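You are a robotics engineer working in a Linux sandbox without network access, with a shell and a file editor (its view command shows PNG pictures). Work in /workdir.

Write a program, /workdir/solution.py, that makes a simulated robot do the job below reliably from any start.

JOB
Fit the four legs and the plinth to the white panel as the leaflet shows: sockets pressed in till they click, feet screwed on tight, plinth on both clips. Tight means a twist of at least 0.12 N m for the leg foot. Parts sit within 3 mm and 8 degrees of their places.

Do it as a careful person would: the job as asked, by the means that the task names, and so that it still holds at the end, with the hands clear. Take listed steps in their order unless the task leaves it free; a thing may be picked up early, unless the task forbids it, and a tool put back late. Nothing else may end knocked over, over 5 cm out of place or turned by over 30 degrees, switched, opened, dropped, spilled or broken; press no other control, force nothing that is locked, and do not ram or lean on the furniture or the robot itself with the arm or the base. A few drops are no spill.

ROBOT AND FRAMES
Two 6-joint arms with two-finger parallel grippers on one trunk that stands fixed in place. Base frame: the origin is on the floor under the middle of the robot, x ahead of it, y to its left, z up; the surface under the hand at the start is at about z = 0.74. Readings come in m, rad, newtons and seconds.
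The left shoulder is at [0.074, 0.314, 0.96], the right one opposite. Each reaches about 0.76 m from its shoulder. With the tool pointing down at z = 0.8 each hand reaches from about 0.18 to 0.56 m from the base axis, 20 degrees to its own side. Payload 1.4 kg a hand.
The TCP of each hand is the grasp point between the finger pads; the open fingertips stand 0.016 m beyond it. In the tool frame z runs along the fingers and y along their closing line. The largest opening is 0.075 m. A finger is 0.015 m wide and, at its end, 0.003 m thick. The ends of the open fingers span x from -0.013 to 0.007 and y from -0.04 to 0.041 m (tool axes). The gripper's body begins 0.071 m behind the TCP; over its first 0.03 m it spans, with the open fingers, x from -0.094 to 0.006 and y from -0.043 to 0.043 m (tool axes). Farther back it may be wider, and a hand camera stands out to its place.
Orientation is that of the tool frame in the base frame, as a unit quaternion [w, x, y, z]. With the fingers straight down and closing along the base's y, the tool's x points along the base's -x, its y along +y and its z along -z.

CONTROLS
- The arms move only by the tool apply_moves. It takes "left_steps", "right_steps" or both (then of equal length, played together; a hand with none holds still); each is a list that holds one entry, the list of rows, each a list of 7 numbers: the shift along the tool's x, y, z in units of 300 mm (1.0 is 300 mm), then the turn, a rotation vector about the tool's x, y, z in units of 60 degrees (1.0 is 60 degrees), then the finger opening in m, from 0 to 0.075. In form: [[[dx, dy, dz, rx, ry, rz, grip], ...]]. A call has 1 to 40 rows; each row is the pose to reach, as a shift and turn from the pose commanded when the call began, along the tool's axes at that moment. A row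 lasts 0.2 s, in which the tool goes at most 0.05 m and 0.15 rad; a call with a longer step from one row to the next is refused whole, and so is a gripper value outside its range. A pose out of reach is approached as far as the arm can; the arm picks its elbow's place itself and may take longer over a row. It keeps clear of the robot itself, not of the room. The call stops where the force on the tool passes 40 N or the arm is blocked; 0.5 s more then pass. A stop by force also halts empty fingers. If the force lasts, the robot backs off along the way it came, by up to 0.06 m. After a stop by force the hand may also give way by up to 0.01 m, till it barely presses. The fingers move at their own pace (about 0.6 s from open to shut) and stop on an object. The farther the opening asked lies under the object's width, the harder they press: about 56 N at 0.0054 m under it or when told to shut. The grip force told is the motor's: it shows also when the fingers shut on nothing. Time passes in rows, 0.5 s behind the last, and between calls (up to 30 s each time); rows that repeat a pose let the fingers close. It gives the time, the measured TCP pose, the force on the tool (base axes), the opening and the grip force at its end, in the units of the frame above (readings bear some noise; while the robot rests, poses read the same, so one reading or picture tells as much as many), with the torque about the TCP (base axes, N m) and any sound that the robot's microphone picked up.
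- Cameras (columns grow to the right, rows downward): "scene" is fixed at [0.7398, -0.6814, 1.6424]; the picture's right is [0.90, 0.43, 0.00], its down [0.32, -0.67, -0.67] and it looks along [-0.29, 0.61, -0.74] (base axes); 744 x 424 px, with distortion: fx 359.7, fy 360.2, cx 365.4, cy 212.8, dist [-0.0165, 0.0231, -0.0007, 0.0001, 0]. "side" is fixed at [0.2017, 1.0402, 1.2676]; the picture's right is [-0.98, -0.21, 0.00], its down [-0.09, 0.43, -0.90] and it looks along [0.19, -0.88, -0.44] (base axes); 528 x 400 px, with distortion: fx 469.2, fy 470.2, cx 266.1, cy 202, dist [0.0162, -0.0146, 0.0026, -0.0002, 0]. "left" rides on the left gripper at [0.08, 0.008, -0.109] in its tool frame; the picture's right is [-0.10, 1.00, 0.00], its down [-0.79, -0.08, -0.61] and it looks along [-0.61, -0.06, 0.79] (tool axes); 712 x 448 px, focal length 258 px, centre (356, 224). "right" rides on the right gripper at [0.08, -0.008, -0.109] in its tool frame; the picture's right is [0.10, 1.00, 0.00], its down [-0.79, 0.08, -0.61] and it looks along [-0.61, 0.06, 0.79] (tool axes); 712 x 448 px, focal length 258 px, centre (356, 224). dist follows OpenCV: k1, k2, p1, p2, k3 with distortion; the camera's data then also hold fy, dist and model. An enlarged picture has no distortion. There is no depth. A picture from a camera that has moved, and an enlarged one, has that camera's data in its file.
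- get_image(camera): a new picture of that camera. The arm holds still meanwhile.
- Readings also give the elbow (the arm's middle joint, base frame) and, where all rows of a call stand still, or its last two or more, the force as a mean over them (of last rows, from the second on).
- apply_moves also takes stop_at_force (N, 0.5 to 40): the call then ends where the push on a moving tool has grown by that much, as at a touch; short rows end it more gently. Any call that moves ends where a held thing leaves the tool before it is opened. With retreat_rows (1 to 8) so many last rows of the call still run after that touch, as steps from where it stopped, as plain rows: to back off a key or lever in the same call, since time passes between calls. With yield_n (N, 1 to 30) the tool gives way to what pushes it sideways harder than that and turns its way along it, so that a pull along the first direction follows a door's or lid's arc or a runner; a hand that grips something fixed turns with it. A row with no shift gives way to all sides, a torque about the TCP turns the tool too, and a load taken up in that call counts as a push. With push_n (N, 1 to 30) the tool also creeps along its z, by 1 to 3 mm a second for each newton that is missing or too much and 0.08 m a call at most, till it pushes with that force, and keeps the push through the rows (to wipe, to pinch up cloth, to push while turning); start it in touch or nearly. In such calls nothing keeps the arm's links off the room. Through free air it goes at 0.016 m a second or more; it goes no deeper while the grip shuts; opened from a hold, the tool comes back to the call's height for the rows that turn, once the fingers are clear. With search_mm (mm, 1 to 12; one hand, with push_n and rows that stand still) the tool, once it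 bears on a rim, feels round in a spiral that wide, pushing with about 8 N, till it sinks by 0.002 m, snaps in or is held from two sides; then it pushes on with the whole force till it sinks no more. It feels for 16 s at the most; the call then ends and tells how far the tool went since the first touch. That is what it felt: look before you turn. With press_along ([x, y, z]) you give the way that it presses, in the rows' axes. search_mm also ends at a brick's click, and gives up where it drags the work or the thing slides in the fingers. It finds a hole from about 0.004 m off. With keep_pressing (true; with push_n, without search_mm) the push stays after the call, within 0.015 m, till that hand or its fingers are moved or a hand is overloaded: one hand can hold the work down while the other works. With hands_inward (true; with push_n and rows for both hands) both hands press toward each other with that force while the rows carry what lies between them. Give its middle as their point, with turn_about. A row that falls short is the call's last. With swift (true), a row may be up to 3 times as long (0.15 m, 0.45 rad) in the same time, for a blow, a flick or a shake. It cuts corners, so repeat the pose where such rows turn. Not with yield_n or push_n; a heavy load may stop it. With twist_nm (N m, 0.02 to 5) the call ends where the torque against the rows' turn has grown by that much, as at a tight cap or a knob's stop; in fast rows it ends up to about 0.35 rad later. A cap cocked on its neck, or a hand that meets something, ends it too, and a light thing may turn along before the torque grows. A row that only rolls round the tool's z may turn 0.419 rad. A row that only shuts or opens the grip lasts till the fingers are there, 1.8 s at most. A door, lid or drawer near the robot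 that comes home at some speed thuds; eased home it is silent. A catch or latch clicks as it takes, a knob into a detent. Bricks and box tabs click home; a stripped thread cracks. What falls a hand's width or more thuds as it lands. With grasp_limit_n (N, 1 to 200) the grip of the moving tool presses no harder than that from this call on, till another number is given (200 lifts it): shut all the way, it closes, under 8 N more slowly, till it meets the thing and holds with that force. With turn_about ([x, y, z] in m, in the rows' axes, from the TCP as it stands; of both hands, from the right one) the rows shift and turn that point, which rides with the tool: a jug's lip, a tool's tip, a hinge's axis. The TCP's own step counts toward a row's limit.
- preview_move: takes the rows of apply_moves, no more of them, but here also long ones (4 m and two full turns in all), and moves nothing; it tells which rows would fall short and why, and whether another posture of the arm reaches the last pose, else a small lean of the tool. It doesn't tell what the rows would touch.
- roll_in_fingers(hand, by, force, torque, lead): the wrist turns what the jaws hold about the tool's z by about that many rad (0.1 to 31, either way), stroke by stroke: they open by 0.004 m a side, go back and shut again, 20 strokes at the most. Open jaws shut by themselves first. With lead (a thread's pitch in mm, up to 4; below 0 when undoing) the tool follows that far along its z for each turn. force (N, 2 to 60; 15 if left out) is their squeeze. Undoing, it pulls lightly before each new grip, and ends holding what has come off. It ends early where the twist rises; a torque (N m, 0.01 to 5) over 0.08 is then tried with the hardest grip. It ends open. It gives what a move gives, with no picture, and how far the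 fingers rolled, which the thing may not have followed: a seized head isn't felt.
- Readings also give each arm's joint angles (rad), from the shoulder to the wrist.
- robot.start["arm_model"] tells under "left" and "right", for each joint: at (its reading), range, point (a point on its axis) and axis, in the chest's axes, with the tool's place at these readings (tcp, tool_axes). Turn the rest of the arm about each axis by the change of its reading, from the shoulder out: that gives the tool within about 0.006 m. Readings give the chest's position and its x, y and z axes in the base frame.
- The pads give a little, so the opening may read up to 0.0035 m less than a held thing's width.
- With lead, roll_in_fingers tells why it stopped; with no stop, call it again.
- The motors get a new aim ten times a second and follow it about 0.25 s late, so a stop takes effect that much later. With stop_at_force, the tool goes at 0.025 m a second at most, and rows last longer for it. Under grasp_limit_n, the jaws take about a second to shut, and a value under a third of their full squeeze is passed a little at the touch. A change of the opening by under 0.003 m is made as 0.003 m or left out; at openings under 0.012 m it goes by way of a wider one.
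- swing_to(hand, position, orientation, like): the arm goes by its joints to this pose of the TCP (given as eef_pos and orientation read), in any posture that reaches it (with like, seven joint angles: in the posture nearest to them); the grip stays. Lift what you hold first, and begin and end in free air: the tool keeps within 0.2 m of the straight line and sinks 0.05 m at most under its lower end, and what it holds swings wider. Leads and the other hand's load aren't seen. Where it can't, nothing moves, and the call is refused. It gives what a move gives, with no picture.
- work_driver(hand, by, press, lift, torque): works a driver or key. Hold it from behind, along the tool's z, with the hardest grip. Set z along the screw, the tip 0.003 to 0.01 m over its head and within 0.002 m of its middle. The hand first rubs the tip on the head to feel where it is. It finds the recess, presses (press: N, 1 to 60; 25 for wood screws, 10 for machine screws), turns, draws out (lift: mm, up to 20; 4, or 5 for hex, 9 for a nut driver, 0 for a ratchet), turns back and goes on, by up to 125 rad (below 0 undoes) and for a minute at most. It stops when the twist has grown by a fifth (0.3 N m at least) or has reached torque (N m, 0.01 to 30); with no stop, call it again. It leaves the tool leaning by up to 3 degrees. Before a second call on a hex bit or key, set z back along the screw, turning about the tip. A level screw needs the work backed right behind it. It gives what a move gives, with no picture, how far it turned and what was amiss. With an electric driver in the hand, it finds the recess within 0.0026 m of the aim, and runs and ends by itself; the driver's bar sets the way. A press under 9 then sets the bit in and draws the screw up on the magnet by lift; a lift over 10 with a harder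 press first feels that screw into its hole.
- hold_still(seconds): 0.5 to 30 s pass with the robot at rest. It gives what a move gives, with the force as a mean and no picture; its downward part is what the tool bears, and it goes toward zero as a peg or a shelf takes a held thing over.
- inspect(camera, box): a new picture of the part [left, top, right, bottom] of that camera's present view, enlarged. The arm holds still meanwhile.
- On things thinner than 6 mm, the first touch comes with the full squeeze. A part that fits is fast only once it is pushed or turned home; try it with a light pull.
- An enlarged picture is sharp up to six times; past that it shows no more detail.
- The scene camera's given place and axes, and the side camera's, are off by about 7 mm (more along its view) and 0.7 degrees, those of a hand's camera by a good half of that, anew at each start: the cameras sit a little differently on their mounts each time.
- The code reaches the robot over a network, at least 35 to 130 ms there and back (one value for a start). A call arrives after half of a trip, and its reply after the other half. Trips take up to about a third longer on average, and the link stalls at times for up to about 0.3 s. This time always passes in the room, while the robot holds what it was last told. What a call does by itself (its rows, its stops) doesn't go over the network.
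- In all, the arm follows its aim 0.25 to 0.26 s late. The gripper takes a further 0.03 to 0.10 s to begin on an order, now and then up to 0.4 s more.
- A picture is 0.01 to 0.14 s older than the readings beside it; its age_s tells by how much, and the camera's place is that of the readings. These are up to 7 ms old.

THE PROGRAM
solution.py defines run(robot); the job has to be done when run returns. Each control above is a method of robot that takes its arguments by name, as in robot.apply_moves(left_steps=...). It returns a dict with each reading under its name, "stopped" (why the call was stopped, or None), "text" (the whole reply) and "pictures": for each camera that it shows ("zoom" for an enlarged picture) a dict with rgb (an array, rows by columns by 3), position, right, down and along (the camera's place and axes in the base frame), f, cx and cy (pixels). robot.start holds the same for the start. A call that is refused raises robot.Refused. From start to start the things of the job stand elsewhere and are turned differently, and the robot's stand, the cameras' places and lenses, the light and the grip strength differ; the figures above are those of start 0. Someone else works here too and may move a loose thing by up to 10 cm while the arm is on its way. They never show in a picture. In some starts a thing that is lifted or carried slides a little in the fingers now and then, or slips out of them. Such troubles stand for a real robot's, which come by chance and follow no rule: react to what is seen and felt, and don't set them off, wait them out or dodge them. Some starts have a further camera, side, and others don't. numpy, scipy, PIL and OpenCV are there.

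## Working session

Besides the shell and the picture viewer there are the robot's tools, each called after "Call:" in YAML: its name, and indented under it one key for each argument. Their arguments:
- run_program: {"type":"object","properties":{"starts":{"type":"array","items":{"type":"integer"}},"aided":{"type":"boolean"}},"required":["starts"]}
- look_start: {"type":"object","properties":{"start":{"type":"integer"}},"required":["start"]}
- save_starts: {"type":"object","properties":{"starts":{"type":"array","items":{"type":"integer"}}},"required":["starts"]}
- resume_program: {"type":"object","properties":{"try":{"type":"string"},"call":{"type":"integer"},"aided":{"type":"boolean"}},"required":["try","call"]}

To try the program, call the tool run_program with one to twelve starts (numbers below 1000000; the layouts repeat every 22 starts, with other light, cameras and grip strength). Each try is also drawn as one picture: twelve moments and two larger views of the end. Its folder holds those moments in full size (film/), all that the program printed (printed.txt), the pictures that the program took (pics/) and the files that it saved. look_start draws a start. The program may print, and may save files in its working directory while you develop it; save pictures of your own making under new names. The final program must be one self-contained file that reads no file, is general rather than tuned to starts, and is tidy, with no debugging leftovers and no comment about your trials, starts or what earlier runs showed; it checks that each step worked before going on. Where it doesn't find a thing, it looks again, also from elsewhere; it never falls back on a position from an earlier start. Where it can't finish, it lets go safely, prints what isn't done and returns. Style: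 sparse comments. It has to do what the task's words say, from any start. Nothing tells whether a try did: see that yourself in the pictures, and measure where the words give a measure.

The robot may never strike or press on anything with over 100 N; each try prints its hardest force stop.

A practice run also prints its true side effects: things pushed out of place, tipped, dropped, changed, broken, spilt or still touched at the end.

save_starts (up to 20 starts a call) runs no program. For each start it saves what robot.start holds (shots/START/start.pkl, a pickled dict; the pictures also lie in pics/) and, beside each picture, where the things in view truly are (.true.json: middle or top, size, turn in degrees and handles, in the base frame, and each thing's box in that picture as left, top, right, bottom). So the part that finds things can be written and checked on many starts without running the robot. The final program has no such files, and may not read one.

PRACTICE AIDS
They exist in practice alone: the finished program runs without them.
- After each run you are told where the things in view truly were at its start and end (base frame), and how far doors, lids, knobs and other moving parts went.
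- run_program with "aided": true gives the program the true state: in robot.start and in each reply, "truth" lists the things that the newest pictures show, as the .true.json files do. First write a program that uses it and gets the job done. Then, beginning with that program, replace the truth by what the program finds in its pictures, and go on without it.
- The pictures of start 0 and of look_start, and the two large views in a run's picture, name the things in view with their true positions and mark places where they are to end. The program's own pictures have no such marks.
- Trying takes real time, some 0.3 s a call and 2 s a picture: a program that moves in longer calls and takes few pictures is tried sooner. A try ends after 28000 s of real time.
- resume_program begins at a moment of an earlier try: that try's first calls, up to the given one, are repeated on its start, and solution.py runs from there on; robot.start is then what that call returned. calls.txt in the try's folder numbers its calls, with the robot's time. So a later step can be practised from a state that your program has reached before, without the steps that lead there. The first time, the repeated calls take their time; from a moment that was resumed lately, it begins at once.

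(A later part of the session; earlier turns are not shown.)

```bash
cd /workdir; sed -n 330,620p dev/p9_steps.py
```

```text
        """The hand, leg, grasp and pull that bring the plinth's place into better reach; None if there is no gain."""
        around = [body for body in self.things if not body.fitted and body is not self.panel] + FIXTURES

        def worth(T):
            moved = gap(self.table, T)
            excess = max(norm(moved[:3]) / 0.041, norm(moved[3:]) / (20 * DEG), 1) - 1
            room = clearance(apply(T, self.panel.points)[None], 0.0, around, 0.012, False)[0]
            reach = (self.plinth_ways(T) + np.minimum(start, 0)).max() if excess < 0.1 else -np.inf
            return reach + 30 * room - 9 * (room < 0.002) - 4 * excess

        best, plan = worth(self.panel.T) + 0.4, None
        pulls = square_grid(np.arange(-70, 21, 10), np.arange(-40, 46, 5)).reshape(-1, 3) * MM
        for hole, pull in itertools.product(NEAR, pulls):
            T, tube = self.drawn(hole, pull), self.legs[hole]["tube"]
            value = worth(T) - 3 * norm(pull)
            if value > best:
                tools, bodies = tube.T @ TUBE_HOLDS, self.bodies(tube) + FIXTURES
                ends = (tools, bodies), (T @ inv(self.panel.T) @ tools, around)
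                rating = np.array([np.min([ratings(arm, at, 0.034, near, (), 0.2, FROM_THE_SIDE) for at, near in ends], 0)
                                   - self.doubts(arm, tools) - 20 * TUBE_HOLDS[..., 2, 3] for arm in self.arms])
                if np.isfinite(rating.max()):
                    side, *at = np.unravel_index(rating.argmax(), rating.shape)
                    best, plan = value, (self.arms[side], hole, TUBE_HOLDS[tuple(at)], pull)
        log("draw", "%.2f -> %.2f" % (worth(self.panel.T), best), plan and (plan[0].side, plan[1], plan[3], gap(self.table, self.drawn(plan[1], plan[3]))))
        return plan

    def draw_panel(self, arm, hole, tool, pull):
        """Slides the panel a little by one of its legs."""
        self.park(self.other(arm))
        self.take(arm, self.legs[hole]["tube"], tool, 0.034, FROM_THE_SIDE)
        start, goal = arm.tip, self.drawn(hole, pull) @ inv(self.panel.T) @ arm.T
        for force in np.arange(1.5, 10, 0.7):
            arm.glide(goal, 0.2, force * unit(pull) - Z)
            log("  drawn", force, (arm.tip - start) * 1e3, arm.force)
            if (arm.tip - start - pull) @ unit(pull) > -0.005:
                break
        self.shift_panel(self.drawn(hole, (arm.tip - start) * [1, 1, 0]))
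        arm.ease()
        self.let_go(arm)
        self.settle(hole)
        views = [self.view(arm, self.panel.T[:3, 3], aside, 18, 0.4) for aside in (-35, 0, 35)]
        self.find_panel([view for view in views if view])

    def carry(self, arm, goal):
        """Carries the plinth upright to the goal, by way of a place beside it if the straight way is too close."""
        start, bodies, best = arm.T @ arm.hold, self.around(arm), (-np.inf,)
        for out, aside in itertools.product((0, 0.02, 0.04), (0, -0.05, -0.1, -0.15)):
            via = goal @ pose([out, -aside * arm.sign, 0.006]) @ inv(arm.hold)
            path = np.vstack([arm.line(via), arm.line(goal @ inv(arm.hold), via)])
            if slack(path).min() > 0:
                room = min(clearance(carried(arm, path, arm.held, arm.hold), 0.0, bodies).min(),
                           clearance(*arm_cloud(arm, path, arm.width), bodies).min())
                best = max(best, (min(room, 0.015) - 0.01 * (out - aside), path), key=lambda way: way[0])
        log("carry", best[0])
        if best[0] < 0.002:
            raise Trouble("the plinth finds no free way")
        arm.follow(best[1], 0.35)

    def hang(self, arm, T):
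        """Brings the plinth to T in free air."""
        for _ in range(3):
            arm.glide(T @ inv(arm.hold), 0.15)
            miss = gap(T, arm.T @ arm.hold)
            log("hang", (miss * 1e3).round(1))
            if norm(miss[:3]) < 0.003 and abs(miss[5]) < 0.012:
                break
            arm.weigh()

    def sight_plinth(self, arm, plinth):
        """Measures the plinth with the other hand's camera; gives how far it is off its place, in the panel's axes."""
        if arm.held:
            plinth.T = arm.T @ arm.hold
        self.measure(self.other(arm), plinth, PLINTH_STANDS, [6, 6, 5, 3, 2, 2])
        arm.hold = inv(arm.T) @ plinth.T
        log("plinth off", self.plinth_off(plinth.T)[:3] * 1e3, self.plinth_off(plinth.T)[3:] / DEG)
        return self.plinth_off(plinth.T)

    def plinth_off(self, T):
        return gap(pose(), inv(self.home("plinth")) @ T)

    def on_clips(self, T):
        return (abs(self.plinth_off(T)[[0, 1, 2, 5]]) < [0.0045, 0.009, ON_CLIPS - 0.007, 2.5 * DEG]).all()

    def plinth_starts(self):
        """The plinth, and the ratings by arm and grasp for lifting it."""
        if not self.loose("plinth"):
            raise Lost("the plinth is not to be seen")
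        plinth = self.loose("plinth")[0]
        return plinth, self.options("plinth", plinth.T, (0.06,), plinth)[..., 0]

    def make_room(self):
        """Draws the panel nearer if the plinth's place is out of reach, and sees that the clips still stand right."""
        for _ in range(3):
            plan = self.plan_draw(self.plinth_starts()[1])
            if plan is None:
                break
            self.draw_panel(*plan)
        for hole in FAR:
            self.align_clip(hole)

    def take_plinth(self):
        (plinth, start), end = self.plinth_starts(), self.plinth_ways(self.panel.T)
        if norm(self.plinth_off(plinth.T)[:3]) < 0.03:
            start = end
        rating = np.minimum(start, end) + 0.1 * (start + end)
        if not np.isfinite(rating.max()):
            raise Trouble("the plinth can't be brought to its place")
        side, k = np.unravel_index(rating.argmax(), rating.shape)
        arm, (tools, widths) = self.arms[side], grasps("plinth")
        log("plinth grasp", arm.side, k, start[side, k], end[side, k])
        self.park(self.other(arm))
        self.take(arm, plinth, tools[k, 0], widths[k], FROM_THE_SIDE if start is end else APPROACH)
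        arm.load, arm.way_out = PLINTH_WEIGHT, FROM_THE_SIDE
        return arm

    def slide_on(self, arm, aside):
        """Tries to lower the plinth's rails over both clips."""
        home = self.home("plinth")
        tabs = [apply(inv(home) @ self.legs[hole]["clip"].T, 0.029 * X)[1] for hole in FAR]
        target, arc = apply(home, [-0.001, np.mean(tabs) + aside * MM, ON_CLIPS]), arm.rates()[:, 1]
        self.hang(arm, pose(target + 0.009 * arc / arc[2] + 0.003 * home[:3, 0], home[:3, :3]))
        arm.trim(target)
        log("  trimmed", (apply(inv(home), arm.tip) * 1e3).round(1), gap(home, arm.T @ arm.hold)[3:] / DEG)
        arm.lower(target[2] - 0.012)
        log("  lowered", (apply(inv(home), arm.tip) * 1e3).round(1), arm.force)
        if arm.tip[2] > target[2] - 0.007:
            arm.bear(nudged(arm.T @ arm.hold, -0.006 * Z), -1.5 * Z)
            log("  borne", (apply(inv(home), arm.tip) * 1e3).round(1), arm.force)
        if arm.tip[2] < target[2] - 0.007:
            self.sight_plinth(arm, arm.held)
            if self.on_clips(arm.held.T):
                return True
        arm.ease()
        arm.lower(target[2] + 0.009)
        return False

    def engage(self, arm):
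        """Lifts the plinth and brings it down on the clips."""
        T, hover = arm.T, self.home("plinth") @ pose([STAND_OFF, 0, OVER_CLIPS])
        level = max(arm.tip[2] + 0.03, TABLE + 0.065) - arm.tip[2]
        for rise in (0.75 * level, level):
            arm.glide(nudged(T, rise * Z), 0.15)
            arm.weigh()
        self.carry(arm, hover)
        arm.weigh()
        for again, offsets in enumerate(((0, 1.8, -1.8), (0, -1, 1), (0, 3, -3))):
            self.hang(arm, hover)
            if again:
                for hole in FAR:
                    self.sight_clip(self.other(arm), hole)
            self.sight_plinth(arm, arm.held)
            checkpoint(self, arm.robot, "hover")
            if any(self.slide_on(arm, aside) for aside in offsets):
                return
        raise Trouble("the plinth doesn't go onto the clips")

    def stand(self, arm, T):
        """Sets the held plinth down at T and edges it into place."""
        arm.glide(nudged(T, 0.004 * Z) @ inv(arm.hold), 0.1)
        push = -2.0 * Z
        for _ in range(8):
            arm.bear(T, push)
            miss = (T[:3, 3] - arm.tip) * [1, 1, 0]
            log("  stand", (apply(inv(T), arm.tip) * 1e3).round(1), push)
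            if norm(miss) < 0.9 * MM:
                break
            push = push + np.clip(200 * miss, -0.6, 0.6)
        arm.load = 0.0
        arm.ease()
        log("  stood", (apply(inv(T), arm.tip) * 1e3).round(1))

    def fit_plinth(self, _=None):
        plinth = self.plinth_starts()[0]
        if norm(self.plinth_off(plinth.T)[:3]) > 0.03:
            self.make_room()
            checkpoint(self, self.arms[0].robot, "drawn")
        for allowed in (1.9, 2.2, 2.6):
            arm = self.take_plinth()
            if not self.on_clips(self.sight_at_rest(arm)):
                self.engage(arm)
            self.stand(arm, self.home("plinth"))
            self.let_go(arm)
            off = self.sight_plinth(arm, plinth)
            if norm(off[:2]) + max(off[2] - 0.002, 0) < allowed * MM and abs(off[3:]).max() < 3 * DEG:
                return
        raise Trouble("the plinth doesn't stand in its place")

    def sight_at_rest(self, arm):
        """The pose of the plinth just taken, measured if it stands near its place."""
        if norm(self.plinth_off(arm.held.T)[:3]) < 0.03:
            self.sight_plinth(arm, arm.held)
        return arm.held.T

    # The whole job.

    def open_steps(self):
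        """The steps still to do, in the leaflet's order; one whose part has gone is open again."""
        steps = [(name, hole) for name, _, holes in STEPS for hole in holes]
        self.done -= {(name, hole) for name, kind, holes in STEPS for hole in holes if hole and kind not in self.legs[hole]}
        return [step for step in steps if step not in self.done]

    def free(self, arm):
        """Empties the hand without dropping anything."""
        part = arm.held
        if part and part.kind == "plinth":
            self.stand(arm, self.plinth_refuge(arm.T @ arm.hold))
        elif part and not part.fitted:
            part.T = arm.T @ arm.hold
            return self.set_down(arm, *self.stopovers(part))
        elif part:
            arm.ease()
        self.let_go(arm)

    def plinth_refuge(self, T):
        """Where the plinth, now held at T, can be stood: on its clips, in front of them, or where it came from."""
        if self.on_clips(T):
            return self.home("plinth")
        if norm(self.plinth_off(T)[:2]) < 0.04:
            return self.home("plinth") @ pose(0.014 * X)
        return next(body.T for body in self.things if body.kind == "rest")

    def withdraw(self):
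        for arm in self.arms:
            self.free(arm)
        for arm in self.arms:
            self.park(arm)

    def give_up(self, arm):
        """Lowers whatever the hand still holds till it rests on something, and lets go."""
        while arm.held and not arm.held.fitted and arm.tip[2] > TABLE:
            level = arm.tip[2]
            arm.glide(nudged(arm.T, -0.015 * Z), 0.2)
            if arm.tip[2] > level - 0.006:
                break
        self.let_go(arm)
        self.park(arm)


STEPS = [("fit_socket", "socket", HOLES), ("fit_tube", "tube", HOLES), ("fit_clip", "clip", FAR),
         ("fit_foot", "foot", HOLES), ("tighten", "foot", HOLES), ("fit_plinth", "plinth", [None])]
FAULTS = (Trouble, ArithmeticError, ValueError, LookupError, cv2.error)


def describe(name, hole):
    place = f" ({'far' if hole in FAR else 'near'} {'left' if hole[1] > 0 else 'right'} leg)" if hole else ""
    return name.replace("_", " ") + place


def work(job, unsure=True):
    failures = collections.Counter()
    while steps := job.open_steps():
        name, hole = step = steps[0]
        try:
            if unsure:
                job.withdraw()
                job.take_stock()
                unsure = False
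                checkpoint(job, job.arms[0].robot, "stock")
                continue
            log("#####", name, hole, "t%.0f" % job.arms[0].reply["clock"], "t%.0f" % job.arms[1].reply["clock"])
            job.tried = []
            getattr(job, name)(hole)
            job.done.add(step)
            checkpoint(job, job.arms[0].robot, name)
        except FAULTS as fault:
            print(f"{describe(*step)}: {fault}")
            log("!!!!!", traceback.format_exc()[-900:] if not isinstance(fault, Trouble) else fault)
            snapshot(job)
            job.failed += job.tried
            job.tried, unsure = [], True
            failures[step] += 1
            if failures[step] > MOST_FAILURES:
                break
    for clear in (job.withdraw, *(functools.partial(job.give_up, arm) for arm in job.arms)):
        try:
            clear()
        except FAULTS as fault:
            print(f"clearing the hands: {fault}")
    left = [describe(*step) for step in job.open_steps()]
    print("Not done: " + ", ".join(left) if left else "All steps are done.")


MOST_FAILURES = 6


def run(robot):
    work(Job(robot))
```

```bash
cd /workdir; cat dev/p5_room.py dev/p7_grasp.py dev/h.py dev/ld.py; cat /tmp/x11.py; cat dev/L
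```

```text
# ---------------------------------------------------------------- keeping clear

FIXTURES = [Body("robot", pose(), [box((-100, 159), (-424, 424), (700, 909))]),
            *(Body("robot", pose(), [Round(880, 1030, 62, BLACK, at=(60, y))]) for y in (300, -300)),
            Body("wall", pose(), [box((850, 1000), (-900, 900), (700, 1500))])]
UNSEEN = Body("unseen", pose(), [box((200, 800), (-750, 750), (740, 900))])
PALM = [(x * MM, y * MM, -68 * MM) for x in range(-77, 0, 17) for y in range(-30, 31, 20)]
HAND_POINTS = np.vstack([solid.skin(16 * MM) for solid in HOUSING + CAMERA_ARM] + [PALM])
FINGER_POINTS = np.vstack([solid.skin(9 * MM) for solid in fingers(0.002)[::2]])


def arm_cloud(arm, q, width):
    """Points and their radii that cover the hand and the links behind it, for joint angles q (n, 6)."""
    T = arm.truly(q)
    _, places, axes = chain(arm.base + arm.errors[18:21], q + arm.errors[:6])
    hand = np.vstack([FINGER_POINTS, HAND_POINTS]) @ T[:, :3, :3].transpose(0, 2, 1) + T[:, None, :3, 3]
    hand[:, :len(FINGER_POINTS)] += np.sign(FINGER_POINTS[:, 1:2]) * (T[:, :3, 1] * np.c_[width / 2 - MM])[:, None]
    motor = places[:, 4] + 0.045 * axes[:, 4]
    links = [places[:, 4], motor, (motor + places[:, 3]) / 2]
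    links += [places[:, 3] + t * (places[:, 2] - places[:, 3]) for t in (0, 0.15, 0.3, 0.5, 0.75, 1)]
    radii = np.r_[np.zeros(hand.shape[1]), np.full(len(links), 0.042)]
    return np.concatenate([hand, np.stack(links, 1)], 1), radii


def clearance(points, radii, bodies, enough=0.04, table=True):
    """For each set of points (n, m, 3), the least distance to the table and the bodies."""
    radii, flat = np.broadcast_to(radii, points.shape[:2]).ravel(), points.reshape(-1, 3)
    columns, least = flat.T.copy(), np.minimum(flat[:, 2] - TABLE * table - radii, enough)
    for body in bodies:
        corners = apply(body.T, body.points)
        low, high = corners.min(0) - enough, corners.max(0) + enough
        near = np.flatnonzero((columns[1] + radii > low[1]) & (columns[1] - radii < high[1]))
        for k in (2, 0):
            near = near[(columns[k, near] + radii[near] > low[k]) & (columns[k, near] - radii[near] < high[k])]
        if len(near):
            least[near] = np.minimum(least[near], body.distance(flat[near]) - radii[near])
    return least.reshape(points.shape[:2]).min(1)


def carried(arm, q, part, hold):
    T = arm.truly(q) @ hold
    return part.points @ T[:, :3, :3].transpose(0, 2, 1) + T[:, None, :3, 3]


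def as_obstacle(arm, q, width):
    points, radii = arm_cloud(arm, q[None], width)
    links = [Body("link", pose(p)) for p in points[0][radii > 0]]
    return links + [Body("hand", arm.truly(q), fingers(width) + HOUSING + CAMERA_ARM)]


def climb(arm, q, room):
    """Small steps from the joint angles q toward height and room."""
    path, steps = [q], unit(np.random.default_rng(0).normal(size=(70, 6))) * [0.025, 0.025, 0.04, 0.06, 0.06, 0.08]
    while len(path) < 22:
        near = path[-1] + steps[slack(path[-1] + steps) > min(slack(path[-1]), 0.02) - 1e-6]
        free = room(near)
        worth = arm.truly(near)[:, 2, 3] + 0.025 * np.log(np.clip(free, 0, 0.03) + 0.003) + 10 * np.minimum(free, 0)
        path.append(near[worth.argmax()])
    return path[::3]


def route(arm, goal, bodies):
    """A way to the joint angles that keeps clear of the bodies, rising from the shoulder where need be."""

    def room(q):
        free = clearance(*arm_cloud(arm, q, arm.width), bodies)
        if arm.held:
            free = np.minimum(free, clearance(carried(arm, q, arm.held, arm.hold), 0.0, bodies))
        return free

    def raised(q, by):
        return np.maximum(q - by * np.array([0, 1, -0.25 * (by > 0.5), 0, 0, 0]), np.minimum(LOW, q))

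    def paths():
        yield from arches([arm.q], [goal])
        if best[0] < -0.008:
            out, into = climb(arm, arm.q, room), climb(arm, goal, room)[::-1]
            for ends in ((out, [goal]), ([arm.q], into), (out, into)):
                yield from arches(*ends)

    def arches(out, into):
        for up, down in sorted(itertools.product((0, 0.12, 0.25, 0.45, 0.7), repeat=2), key=sum):
            yield [*out, raised(out[-1], up), raised(into[0], down), *into]

    ends = np.array([arm.q, goal])
    tight, spots = room(ends), arm.truly(ends)[:, :3, 3]
    best = (-np.inf,)
    for path in paths():
        q = np.vstack([np.linspace(a, b, int(abs(b - a).max() / 0.05) + 2) for a, b in zip(path, path[1:])])
        away = norm(arm.truly(q)[:, None, :3, 3] - spots)
        wanted = np.minimum(0.03, (np.minimum(tight, 0.03) - 0.003 + 0.15 * away).min(1))
        free = room(q)
        best = max(best, ((free - wanted).min(), path[1:], free.min()), key=lambda way: way[0])
        if best[0] >= 0:
            break
    log("route %.4f %.4f" % (best[0], best[2]), len(best[1])) if best[0] < -0.005 or len(best[1]) > 3 else 0
    if best[0] < -0.015 and best[2] < min(tight.min() - 0.002, 0.006):
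        raise Trouble(f"the {arm.side} arm finds no free way")
    return best[1]


def viewpoint(arm, target, heading, tilt, distance, aside=0.0):
    """Joint angles from which the camera sees the target, clear of the fingers."""
    R = pointing(heading, tilt)
    ray = arm.mount[:3, :3] @ unit(np.array([aside, -0.42, 1]))
    return arm.joints(pose(target - R @ (arm.mount[:3, 3] + ray * distance), R))


def bearing(arm, point):
    return np.arctan2(point[1] - arm.base[1], point[0] - arm.base[0])


def lookout(arm, target, aside, tilt, distance, bodies):
    """The viewpoint nearest to the one asked for that the arm can take with room to spare."""
    for more, farther in sorted(itertools.product(range(0, 50, 5), (0, 0.03, 0.06, 0.1, -0.04)),
                                key=lambda change: change[0] + 400 * abs(change[1])):
        q = viewpoint(arm, target, bearing(arm, target) + aside * DEG, (tilt + more) * DEG, distance + farther)
        if slack(q) > 0.06 and clearance(*arm_cloud(arm, q[None], arm.width), bodies)[0] > 0.025:
            return q
    return None


# ---------------------------------------------------------------- choosing grasps

# Width between the fingers, height of the pinch on the part, how far beyond the TCP the pinch lies,
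# and how far the part can slide without falling (mm).
GRIPS = {"socket": (43, 30, 5, 16), "tube": (34, 100, 0, 32), "foot": (51, 38, 3, 16), "clip": (42, 13, 9, 8),
         "plinth": (16, 131, 4, 16)}
FLAT = ("panel", "block", "high block", "robot")
AJAR = 0.018
# The last stations on the way to a grasp: back along the fingers, and up.
APPROACH, FROM_THE_SIDE = ((0.03, 0), (0.03, 0.05)), ((0.025, 0), (0.05, 0))


@functools.cache
def grasps(kind):
    """Tool poses in the part's frame, and widths. The poses in one row hold the part alike."""
    width, height, beyond, _ = GRIPS[kind]

    def row(tilt, headings, x=0.0, width=width, y=0.0, height=height, beyond=beyond):
        return np.array([pose(np.array([x, y, height]) * MM, pointing(heading * DEG, tilt * DEG))
                         @ pose(np.array([2, 0, -beyond]) * MM) for heading in headings]), width * MM

    if kind == "clip":
        rows = [row(tilt, [heading], *((6.75, 55.5) if abs(heading) == 90 else ()))
                for tilt in (-25, 0, 20, 35, 42, 50) for heading in range(-180, 180, 15)]
        rows += [row(tilt, [heading], 6.75, 55.5) for tilt in (-42, -50) for heading in (-90, 90)]
        rows += [row(-46, [heading]) for heading in (-180, -150, -135, -45, -30, 0, 30, 45, 135, 150)]
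        rows += [(pose(CLIP_TOP * MM * Z, turn(X * np.pi)) @ tools, width) for tools, width in rows]
    elif kind == "plinth":
        rows = [row(tilt, [90 * sign], 8, y=-back * sign) for sign in (1, -1)
                for tilt, back in ((0, 0), (20, 0), (33, 0), (40, 14), (45, 20), (52, 30), (60, 34))]
    else:
        rows = [row(tilt, range(0, 360, 10)) for tilt in [*range(-180, 180, 10), 15, 25, 35, 45, 55]]
    if kind == "tube":
        rows += [row(sign * tilt, range(0, 360, 10), height=height, beyond=8) for sign in (1, -1)
                 for height, tilts in ((108, range(40, 131, 10)), (63, range(60, 131, 15))) for tilt in tilts]
    points = np.vstack([solid.skin(4 * MM) for solid in SHAPES[kind]])
    rows = [(tools, width) for tools, width in rows
            if Body("hand", tools[0], fingers(width + 2 * MM) + HOUSING + CAMERA_ARM).distance(points).min() > 0]
    return tuple(np.array(v) for v in zip(*rows))


def round_grasps(places, beyond):
    """Tool poses round a part's axis, 10 degrees apart: one row for each tilt and height."""
    return np.array([[pose(height * MM * Z, pointing(heading * DEG, tilt * DEG)) @ pose(np.array([2, 0, -beyond]) * MM)
                      for heading in range(0, 360, 10)] for tilt, height in places])


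TUBE_HOLDS = round_grasps(itertools.product((-70, -62, -54, -46, 70), (60, 72, 84)), 7)
FOOT_TURNS = round_grasps([(tilt, 38) for tilt in (0, 8, 16, 24, 32, 40, 48, 56, 64, 72)], 4)


def backed(T, back, up=0.0):
    """Tool poses drawn back along the fingers and raised."""
    T = T.copy()
    T[..., :3, 3] += up * Z - back * T[..., :3, 2]
    return T


def ratings(arm, tools, widths, bodies, rises=(), reserve=0.0, approach=APPROACH):
    """How well the arm can come to each tool pose with open fingers, and rise from it; -inf where it can't."""
    q = arm.joints(np.array([backed(tools, *way) for way in [(0, 0), *approach, *((0, up) for up in rises)]]))
    spare = slack(q).min(0)
    rating = np.full(spare.shape, -np.inf)
    able = (spare > 0.03) & (tools[..., 2, 2] < -0.3) & (q[..., 2].min(0) > LOW[2] + reserve)
    if able.any():
        q = q[:, able]
        cloud = arm_cloud(arm, q.reshape(-1, 6), np.tile(np.broadcast_to(widths, len(tools))[able.nonzero()[0]] + AJAR, len(q)))
        flat, loose = (clearance(*cloud, [body for body in bodies if (body.kind in FLAT) == low], enough, low)
                       .reshape(len(q), -1).min(0) for low, enough in ((True, 0.005), (False, 0.013)))
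        ease = np.minimum(spare[able] / 0.25, 1) - np.arccos(-tools[able][:, 2, 2]) - abs(q[0, :, 4:]) @ [0.6, 0.15]
        rating[able] = np.where((flat > MM) & (loose > 2 * MM), 150 * loose + 100 * flat + ease, -np.inf)
    return rating
import pickle,time,sys,traceback
np.set_printoptions(precision=4,suppress=True,linewidth=190)
LOG=open('log.txt','w')
def log(*a): print(*a,file=LOG,flush=True)
KNOWN=('stops so far','clock','left_','right_','chest','left joints','right joints')
class Logged:
    def __init__(s,r): s.r=r;s.start=r.start;s.Refused=r.Refused;s.n=0;s.truth=r.start.get('truth')
    def __getattr__(s,name):
        def f(**kw):
            s.n+=1
            try: rep=getattr(s.r,name)(**kw)
            except s.r.Refused as e: log('  #%d'%s.n,name,'REFUSED',e);raise
            if 'truth' in rep: s.truth=rep['truth']
            if 'clock' in rep:
                extra=[l for l in rep['text'].split('\n') if l and not l.startswith(KNOWN) and not l.startswith('truth')]
                opt={k:v for k,v in kw.items() if not k.endswith('_steps') and k not in('position','orientation')}
                if extra or opt: log('  #%d'%s.n,'t%.0f'%rep['clock'],name,opt or '',' | '.join(extra))
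            return rep
        return f
class _P(pickle.Pickler):
    def persistent_id(s,o):
        if isinstance(o,Logged): return ('robot',)
        if isinstance(o,type) and globals().get(o.__name__) is o and o.__name__ in ('Arm','Bench','Job','Body','Round','Block','View','Part','Grasp'): return ('class',o.__name__)
        if o is UNSEEN: return ('class','UNSEEN')
class _U(pickle.Unpickler):
    def persistent_load(s,i): return s.robot if i[0]=='robot' else globals()[i[1]]
def checkpoint(B,robot,tag='',extra=None):
    with open('state_%d.pkl'%robot.n,'wb') as f: _P(f).dump((B,extra))
    log('== checkpoint',robot.n,tag)
def restore(robot,run,n):
    with open('/workdir/runs/%s/state_%d.pkl'%(run,n),'rb') as f:
        u=_U(f);u.robot=robot;robot.n=n;return u.load()
def packed(v): return dict(rgb=v.rgb,f=v.f,cx=v.centre[0]+PIXEL_ORIGIN,cy=v.centre[1]+PIXEL_ORIGIN,T=v.T,hidden=[(b.T) for b in v.hidden],width=v.width)
_n=[0]
def show(view,bodies,others=(),tag='',extra=None):
    im=np.clip(255*(view.rgb[:,:,::-1]/255.)**(1/1.4),0,255).astype('uint8').copy()
    for b in bodies:
        for u in expected_edges(b,view,[o for o in list(bodies)+list(others) if o is not b],2*MM,False,b.kind=='clip')[1]: cv2.circle(im,tuple(np.round(u*16).astype(int)),10,(0,255,0),-1,cv2.LINE_AA,4)
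    _n[0]+=1;cv2.imwrite('v%03d_%s.jpg'%(_n[0],tag),im)
    LOG.write('  [v%03d]\n'%_n[0]);v=copy.copy(view);v.rgb=cv2.imencode('.png',view.rgb)[1]
    with open('v%03d_%s.pkl'%(_n[0],tag),'wb') as f: _P(f).dump((v,[(b.kind,b.T,None if b.solids is SHAPES.get(b.kind) else b.solids) for b in bodies],[(b.kind,b.T,None if b.solids is SHAPES.get(b.kind) else b.solids) for b in others],extra))
def run2(robot): work(Job(robot))
def run(robot):
  try: run2(Logged(robot))
  except Exception: print(traceback.format_exc()[-300:]);log(traceback.format_exc())
def upgrade(B):
    for k,v in dict(table=B.panel.T.copy(),surveys=1,done=set(),tried=[],failed=[]).items(): B.__dict__.setdefault(k,v)
    for a in B.arms:
        for k,v in dict(hold=pose(),limit=200,span=0.,way_out=(),load=0.,borne=np.zeros(6),twist=0.).items(): a.__dict__.setdefault(k,v)
    for b in B.things:
        b.__dict__.setdefault('found',1.)
        if b.kind in SHAPES: b.solids=SHAPES[b.kind]
    return B
def truths(robot,at=None,tag='',names=None):
    if robot.truth is None: return
    robot.get_image(camera='scene')
    log('   T',tag,' | '.join('%s %s y%.0f t%.0f'%(t['name'],t['centre'],t['yaw'],t['tilt']) for t in robot.truth if (names and t['name'] in names) or at is not None and np.hypot(t['centre'][0]-at[0],t['centre'][1]-at[1])<0.03))
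def load_view(path):
    with open(path,'rb') as f: v,b,o,extra=_U(f).load()
    v.rgb=cv2.imdecode(v.rgb,1);return v,[Body(*x) for x in b],[Body(*x) for x in o],extra
def snapshot(job):
    r=job.arms[0].robot;_n[0]+=1;ims=[]
    for cam in ('scene','left','right'):
        ims.append(cv2.resize(np.asarray(r.get_image(camera=cam)['pictures'][cam]['rgb'])[:,:,::-1],(712,424)))
    cv2.imwrite('v%03d_fault.jpg'%_n[0],np.hstack(ims));checkpoint(job,r,'fault')
exec(open('/workdir/dev/tools.py').read())
def log(*a): print(*a)
def show(*a,**k): pass
class U(pickle.Unpickler):
    def persistent_load(s,i): return None if i[0]=='robot' else globals()[i[1]]
def state(run,n): return U(open(f'/workdir/runs/{run}/state_{n}.pkl','rb')).load()
def seen(path):
    v,b,o,extra=U(open('/workdir/runs/'+path,'rb')).load()
    v.rgb=cv2.imdecode(v.rgb,1);return v,[Body(*x) for x in b],[Body(*x) for x in o],extra
def run_views(run,B,lo=0,hi=10**9):
    out=[]
    for f in sorted(glob.glob(f'/workdir/runs/{run}/pics/*.png'),key=lambda f:int(f.split('/')[-1].split('_')[0])):
        n=int(f.split('/')[-1].split('_')[0]);side=f[:-4].split('_')[-1]
        if side not in('left','right') or not lo<=n<=hi: continue
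        j=json.load(open(f[:-4]+'.json'));j['rgb']=np.ascontiguousarray(cv2.imread(f)[:,:,::-1])
        arm=B.arms[side=='right'];arm.arrive(nudged(camera_pose(j),arm.skew)@inv(arm.mount));arm.width=0.075
        v=View(j,arm.T@arm.true_mount(),arm.own_bodies(arm.T));v.n=n;v.width=0.075;out.append(v)
    return out
def first_state(run):
    n=min(int(f.split('_')[-1][:-4]) for f in glob.glob(f'/workdir/runs/{run}/state_*.pkl'));return state(run,n)[0]
exec(open('ld.py').read())
old=Arm.truly
def jac(q):
    T,pl,ax=chain(np.zeros(3),q)
    return T,np.swapaxes(np.concatenate([np.cross(ax,T[...,None,:3,3]-pl),ax],-1),-1,-2)
def make(mode):
    def truly(self,q,way=0.0,errors=None):
        e=self.errors if errors is None else errors
        d=e[:6]+e[6:12]*own_weight(self.base,q)+e[12:18]*way
        T,J=jac(q);s=np.broadcast_to(np.r_[e[18:21],0,0,0],q.shape).copy();R=turn(e[21:24])
        if mode=='six': s[...,3:]=e[21:24];R=np.eye(3)
        if mode=='sixlever': s[...,3:]=e[21:24];s[...,:3]+=np.cross(e[21:24],T[...,:3,3]);R=np.eye(3)
        if mode=='notilt': R=np.eye(3)
        if mode=='tool': s[...,:3]=(T[...,:3,:3]@DOWN@e[18:21])
        if mode.startswith('cancel'):
            a=float(mode[6:]);s[...,:3]-=a*(J[...,:3,:]@d[...,None])[...,0]
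        if mode=='three':
            dq=np.zeros(q.shape);dq[...,:3]=np.linalg.solve(J[...,:3,:3],s[...,:3,None])[...,0]
        elif mode=='pinv': dq=(np.linalg.pinv(J[...,:3,:])@s[...,:3,None])[...,0]
        else: dq=np.linalg.solve(J,s[...,None])[...,0]
        return pose(self.base,R)@chain(np.zeros(3),q+d+dq)[0]
    return truly
def chi(a,P):
    q,way,seen_,root=(np.array(v) for v in zip(*a.sightings))
    found=a.truly(q,way)@a.true_mount()@seen_
    miss=np.c_[found[:,:3,3]-P[:3,3],turn_of(found[:,:3,:3]@P[:3,:3].T)]
    return ((root@miss[...,None])**2).sum(),((a.errors/READING_ERRORS)**2).sum()
runs=['045_start2','045_start5','045_start8','045_start11','052_start7','052_start3','025_start6']
for name,f in [('old',old)]+[(m,make(m)) for m in ('shift','six','sixlever','notilt','tool','three','pinv','cancel0.5','cancel1')]:
    Arm.truly=f;out=[];E=[]
    for run in runs:
        B=first_state(run)
        for a in B.arms: a.calibrate(B.panel,a is B.arms[0]);out.append(chi(a,B.panel.T));E.append(np.r_[a.errors*1e3,B.panel.T[:2,3]*1e3])
    out=np.array(out);print('%-9s'%name,out.sum(0).round(0),out.sum(1).round(0),flush=True)
    if name in('shift',):
        np.set_printoptions(linewidth=250);print(np.round(E).astype(int))
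#!/bin/bash
# dev/L run : the log without noise
grep -v -E 'apply_moves  stops so far: [0-9]+(, the hardest at [0-9]+ N)?$|^trim|^seated' /workdir/runs/$1/log.txt
```

```bash
cd /workdir; dev/L 052_start11 | grep -n '#####\|!!!!!' | cut -c1-150
```

```text
6:##### fit_socket (65, -100) t51 t93
36:##### fit_socket (65, 100) t151 t93
61:##### fit_socket (-95, -100) t182 t93
85:##### fit_socket (-95, 100) t220 t93
111:##### fit_tube (65, -100) t258 t93
133:##### fit_tube (65, 100) t291 t93
154:##### fit_tube (-95, -100) t326 t93
175:##### fit_tube (-95, 100) t358 t93
196:##### fit_clip (65, -100) t395 t93
224:##### fit_clip (65, 100) t435 t441
257:##### fit_foot (65, -100) t492 t446
265:!!!!! the fingers missed the foot
271:##### fit_foot (65, -100) t545 t572
275:!!!!! the foot is not where it was
281:##### fit_foot (65, -100) t624 t650
327:##### fit_foot (65, 100) t624 t889
339:!!!!! the place for the foot is not to be seen
348:##### fit_foot (65, 100) t953 t981
386:##### fit_foot (-95, -100) t1217 t981
424:##### fit_foot (-95, 100) t1222 t1435
463:##### tighten (65, -100) t1664 t1477
481:##### tighten (65, 100) t1718 t1726
497:##### tighten (-95, -100) t1782 t1774
515:##### tighten (-95, 100) t1829 t1836
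531:##### fit_plinth None t1891 t1884
690:!!!!! the plinth doesn't stand in its place
696:##### fit_plinth None t2162 t2190
785:!!!!! the plinth doesn't stand in its place
791:##### fit_plinth None t2360 t2386
883:!!!!! the plinth doesn't stand in its place
889:!!!!! the panel is not to be seen
895:##### fit_plinth None t2624 t2651
985:!!!!! the plinth doesn't stand in its place
991:!!!!! the panel is not to be seen
997:##### fit_plinth None t2882 t2910
1088:!!!!! the plinth doesn't stand in its place
```

```bash
cd /workdir; dev/L 052_start11 | sed -n '531,695p' | cut -c1-190
```

```text
##### fit_plinth None t1891 t1884
draw -inf -> 2.51 ('right', (-95, -100), array([-0.05 ,  0.025,  0.   ]), array([-0.0362,  0.0073,  0.    ,  0.    ,  0.    , -0.16  ]))
sight leg 0.73 135 [-8.3  1.7 -0.3 -4.2  4.4  0. ]
  [v109]
  correct [-4.4  0.1 -2.   0.4  1.5 -0.2]
grasp miss [-4.2 -0.6 -3.  -3.   7.3  1.4] open 0.066
  width 0.033 0.034
  drawn 1.5 [-47.011   25.8832   0.5622] [ 0.1 -1.2 -1.7]
route -0.0077 -0.0001 3
panel 0.85 363 [-5.5 -1.4  0.2  0.5 -1.7 -0. ]
draw 2.67 -> 3.07 None
  anchor 0.74 575 [ 0.9 -1.1 -0.1 -0.5 -1.6 -1.9]
  anchor 0.77 656 [ 0.4 -0.2 -0.9 -0.8  2.9 -0.2]
measure clip 0.64 150 [ -0.1   0.4  -1.   -5.5   3.1 -32.8]
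  [v110]
  [v111]
clip off -1.35541184768728
  anchor 0.73 582 [ 0.7 -1.1 -0.9 -4.  -4.1 -3. ]
  anchor 0.78 650 [ 0.5 -1.3 -0.3  0.5  1.5 -2.3]
measure clip 0.77 182 [ -0.4   0.2  -0.7  10.    4.4 -48. ]
  [v112]
  [v113]
clip off -0.9838440006828406
== checkpoint 1169 drawn
plinth grasp right 3 2.58944037381725 2.313286088027581
relook plinth 0.96 132 [ 1.6 -1.6  0.3 -1.2 -2.7  1.5]
  [v114]
grasp miss [ -4.6  -2.4  -3.5   3.2  16.  -14.5] open 0.048
  width 0.0157 0.016
weigh 5.10 [ 6.2 -1.9  0.1  2.6  1.6  5.6] [ 1. -1. -1.  1. -1. -1.] [ -0.   -5.3  -4.8 -14.4   3.3  -0.7]
weigh 4.70 [ 4.2  0.3 -5.2  8.5 -2.2  6.4] [ 1. -1. -1.  1. -1. -1.] [ -0.   -5.3  -4.9 -14.5   3.3  -0.7]
carry 0.01065815963590308
weigh 3.72 [  3.7   3.5  -0.2   6.4 -19.4  -9.5] [ 1.  1. -1.  1.  1.  1.] [  0.   -7.1  -4.4 -10.6   7.3  -0.3]
hang [-0.3 -3.2 -1.8 -6.5  7.1 -8.7]
weigh 3.66 [  3.   -5.    5.5  -7.7 -13.6   4.5] [ 1.  1. -1.  1.  1.  1.] [  0.   -7.   -4.4 -10.    7.2  -0.4]
hang [ -5.7  -5.8 -13.4 -15.5  24.7  -7.3]
weigh 5.26 [  2.6 -38.4 -31.7  10.9   4.3   3.2] [ 1.  1.  1. -1.  1.  1.] [ 0.  -7.  -4.3 -9.3  7.3 -0.6]
hang [  4.2   2.9   3.1  13.4 -13.9  -2.6]
weigh 3.06 [  1.3  13.7 -18.8  44.7  -4.6   3.6] [ 1. -1. -1. -1.  1.  1.] [  0.   -7.1  -4.5 -10.9   7.3  -0.3]
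  anchor 0.83 441 [ 1.9 -0.6 -0.3 -5.5  2.2 -4. ]
  anchor 0.81 443 [ 1.9  0.4  0.9 -4.8  1.2 -4. ]
  anchor 0.85 455 [ 2.1 -0.5 -0.2 -5.2 -4.6 -5.9]
measure plinth 0.86 815 [-2.3  3.   3.  20.7 -8.6 14.1]
  [v115]
  [v116]
  [v117]
plinth off [18.931   6.1031 40.1241] [ 2.1513 -0.931   0.6537]
== checkpoint 1192 hover
hang [ -3.   -6.8 -11.  -13.4  19.  -11.5]
weigh 3.41 [  6.2  -5.2 -26.7  12.1   4.9   3.7] [ 1. -1.  1. -1. -1. -1.] [ 0.  -6.9 -4.3 -9.3  7.1 -0.8]
hang [ -1.3  -6.3  -6.2 -12.4  11.3 -12.5]
weigh 4.37 [  3.6   0.7 -17.1   3.9  25.4  16.3] [ 1. -1. -1.  1. -1. -1.] [ 0.  -6.9 -4.3 -9.5  7.  -0.7]
hang [  0.7  -4.8  -2.6  -6.9   4.2 -11.9]
weigh 5.11 [  4.1   3.6 -11.5   3.2  24.9  16.1] [ 1. -1. -1.  1. -1. -1.] [ 0.  -6.9 -4.4 -9.8  7.  -0.6]
  trimmed [ 0.1  1.1 36.4] [ 0.7133  0.6189 -0.0864]
  lowered [-2.1  0.4 27.6] [-3.1 -1.4 -4.8]
  borne [-0.3  4.3 22.4] [8.5 2.1 2.3]
hang [  4.    5.9  10.3  23.2 -21.8  -0.8]
weigh 2.28 [ -0.1  58.4 -21.3  28.3  -8.1   7.3] [ 1. -1. -1.  1. -1.  1.] [  0.   -7.1  -4.5 -11.1   7.1  -0.4]
hang [ -5.4  -6.1  -8.3 -21.   16.9  -8.6]
weigh 3.22 [ -0.7   0.1 -23.2   0.4  13.6   2.7] [ 1.  1. -1.  1. -1.  1.] [ 0.  -6.9 -4.3 -9.3  6.9 -0.7]
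hang [ -4.5  -4.7  -7.  -17.9  16.1  -7.4]
weigh 4.84 [ -0.8  -4.8 -10.3  -5.2  29.3   3.5] [ 1.  1. -1.  1. -1.  1.] [ 0.  -6.9 -4.3 -9.3  6.9 -0.7]
  trimmed [-1.1  2.1 26.3] [-0.2173  1.0996  0.0454]
  lowered [ 0.6  4.5 25.2] [ 1.7  1.1 -2.1]
  borne [ 3.2 10.9 22.2] [12.9  4.5  3.4]
hang [-6.   1.5 -5.9  2.  13.5  3.2]
weigh 4.26 [ -3.5   6.2 -29.8  19.2  -3.    4.3] [-1. -1.  1.  1.  1.  1.] [ 0.  -6.9 -4.3 -9.6  7.4 -0.8]
hang [-0.7  2.7  2.   2.5 -5.   2.2]
weigh 3.00 [-4.2 37.3 -7.   7.1  3.2  2. ] [-1. -1. -1.  1. -1.  1.] [  0.   -7.   -4.4 -10.2   7.   -0.6]
hang [ -3.9  -1.8  -5.7 -13.6  10.4  -1.6]
weigh 3.77 [-4.7 -4.9 -7.2 -2.  10.9  2.8] [-1.  1. -1.  1. -1.  1.] [ 0.  -6.9 -4.3 -9.5  6.9 -0.7]
  trimmed [-0.4 -0.9 27.2] [-0.2298  0.8096  0.1345]
  lowered [-3.  -0.1 16.5] [-0.5  0.7 -4. ]
  anchor 0.77 398 [ 1.4 -1.  -0.9 -6.6  1.1  1.6]
  anchor 0.75 315 [ 1.4 -1.3 -0.8 -7.1 -0.7 -0.7]
  anchor 0.72 298 [ 1.5 -1.1 -0.7 -4.   1.5  2.2]
measure plinth 0.83 645 [ 1.9 -0.2 -0.1 -7.3  2.9 -9.9]
  [v118]
  [v119]
  [v120]
plinth off [-1.0162 -0.012  16.4147] [-1.022   1.6955 -0.4098]
  stand [-2.8  0.8 -1.2] [-0. -0. -2.]
  stand [-1.1 -0.7 -0.9] [ 0.5206 -0.2611 -2.    ]
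  stand [ 0.4 -1.2 -1.4] [ 0.7636 -0.1519 -2.    ]
  stand [-0.6  2.8 -0.4] [ 0.722   0.0977 -2.    ]
  stand [ 1.4  0.1 -1.3] [ 0.7387 -0.4795 -2.    ]
  stand [ 0.9  0.8 -1.2] [ 0.4588 -0.4492 -2.    ]
  stand [-0.   0.5 -1.8] [ 0.254  -0.5664 -2.    ]
  stood [-2.4  2.9 -1.4]
  anchor 0.80 424 [ 1.3 -0.6 -1.2 -7.2  1.7  0.7]
  anchor 0.76 361 [ 1.3 -1.1 -0.8 -7.1 -0.9 -1.7]
  anchor 0.73 351 [ 1.8 -0.6 -1.  -4.6  3.6 -1.9]
measure plinth 0.87 699 [ 2.7 -0.6  2.2  4.8 -2.  -2.2]
  [v121]
  [v122]
  [v123]
plinth off [0.3523 2.7733 0.8124] [ 0.4309 -0.3912  0.0179]
plinth grasp right 3 2.313286088027581 2.313286088027581
relook plinth 0.96 92 [-0.1  0.8 -0.7  0.6 20.8  1. ]
  [v124]
grasp miss [ 1.7  0.2  3.   9.7 -9.4 -9.5] open 0.048
  width 0.0157 0.016
  anchor 0.80 413 [ 1.  -1.4 -0.4 -7.   0.3  0.4]
  anchor 0.76 341 [ 1.6 -1.2 -0.3 -8.7  0.4 -1.9]
  anchor 0.73 316 [ 2.  -0.6 -0.7 -4.1  3.  -0.8]
measure plinth 0.86 673 [-1.2 -2.5 -2.5 -9.  -1.6  4.1]
  [v125]
  [v126]
  [v127]
plinth off [1.0435 2.8736 1.0823] [ 0.4156  0.4722 -0.1308]
  stand [-1.4  4.2  2.6] [-0. -0. -2.]
  stand [0.5 2.2 2.8] [ 0.1371 -0.6    -2.    ]
  stand [1.  2.5 1.9] [-0.0442 -1.0135 -2.    ]
  stand [1.1 2.1 1.8] [-0.3271 -1.4662 -2.    ]
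  stand [0.3 1.4 1.4] [-0.6058 -1.8496 -2.    ]
  stand [0.3 1.4 1.4] [-0.7209 -2.1157 -2.    ]
  stand [0.4 1.4 1.6] [-0.836  -2.3817 -2.    ]
  stand [0.2 1.2 1.6] [-0.9609 -2.6438 -2.    ]
  stood [-1.9  4.9  1.7]
  anchor 0.82 430 [ 1.3 -0.9 -1.1 -6.6  1.8  0.7]
  anchor 0.76 352 [ 1.6 -0.8 -0.6 -7.2  0.6 -2.2]
  anchor 0.73 328 [ 1.9 -0.5 -0.7 -4.3  3.6 -0.6]
measure plinth 0.88 729 [ 1.6 -1.2 -0.9 -2.7 -1.9 -0.9]
  [v128]
  [v129]
  [v130]
plinth off [-0.1738  3.9624  0.8291] [ 0.429  -0.4408  0.0721]
plinth grasp right 3 2.313286088027581 2.313286088027581
relook plinth 0.83 81 [ 3.1 -0.3 -2.7 -6.9 -5.4  2. ]
  [v131]
  correct [  3.7   1.7   7.7  13.3 -19.5  -9.2]
grasp miss [ 0.9  0.2  2.3  8.4 -6.5 -8.9] open 0.048
  width 0.0157 0.016
  anchor 0.80 419 [ 1.1 -1.1 -0.7 -6.4  1.2  1. ]
  anchor 0.76 345 [ 1.4 -1.1 -0.6 -8.   0.1 -1. ]
  anchor 0.74 332 [ 1.8 -0.7 -0.6 -4.1  4.  -0.3]
measure plinth 0.84 663 [-1.  -1.7  0.2 -0.3 -0.1  3.2]
  [v132]
  [v133]
  [v134]
plinth off [0.7981 4.2369 1.0815] [ 0.4839 -0.5678 -0.0262]
  stand [-0.7  4.8  2.5] [-0. -0. -2.]
  stand [0.2 3.  1.7] [-0.0267 -0.6    -2.    ]
  stand [0.9 2.  2.3] [-0.169  -1.1882 -2.    ]
  stand [0.5 1.9 1.7] [-0.4207 -1.5576 -2.    ]
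  stand [0.4 1.4 1.7] [-0.5912 -1.9238 -2.    ]
  stand [0.7 1.3 1.2] [-0.7163 -2.1931 -2.    ]
  stand [0.6 1.2 1.3] [-0.8987 -2.4192 -2.    ]
  stand [0.5 1.4 1.3] [-1.0553 -2.6444 -2.    ]
  stood [-2.1  5.2  1.9]
  anchor 0.81 424 [ 1.4 -1.1 -1.2 -7.3  1.5  1.2]
  anchor 0.74 359 [ 1.3 -1.3 -1.  -7.7 -1.8 -0.8]
  anchor 0.72 336 [ 1.1 -1.3 -1.1 -4.4  2.2 -1.3]
measure plinth 0.87 716 [ 1.4 -1.6 -0.8 -5.3  0.9 -1.1]
  [v135]
  [v136]
  [v137]
plinth off [-0.4626  3.8552  1.0912] [ 0.5149 -0.3354 -0.072 ]
!!!!! the plinth doesn't stand in its place
== checkpoint 1341 fault
panel 0.54 347 [ 0.1 -1.2 -1.5 -0.7 -7.1 -1.5]
leaflet 0.93279666
stock [] [0.5143 0.0344 0.8291]
== checkpoint 1389 stock
```

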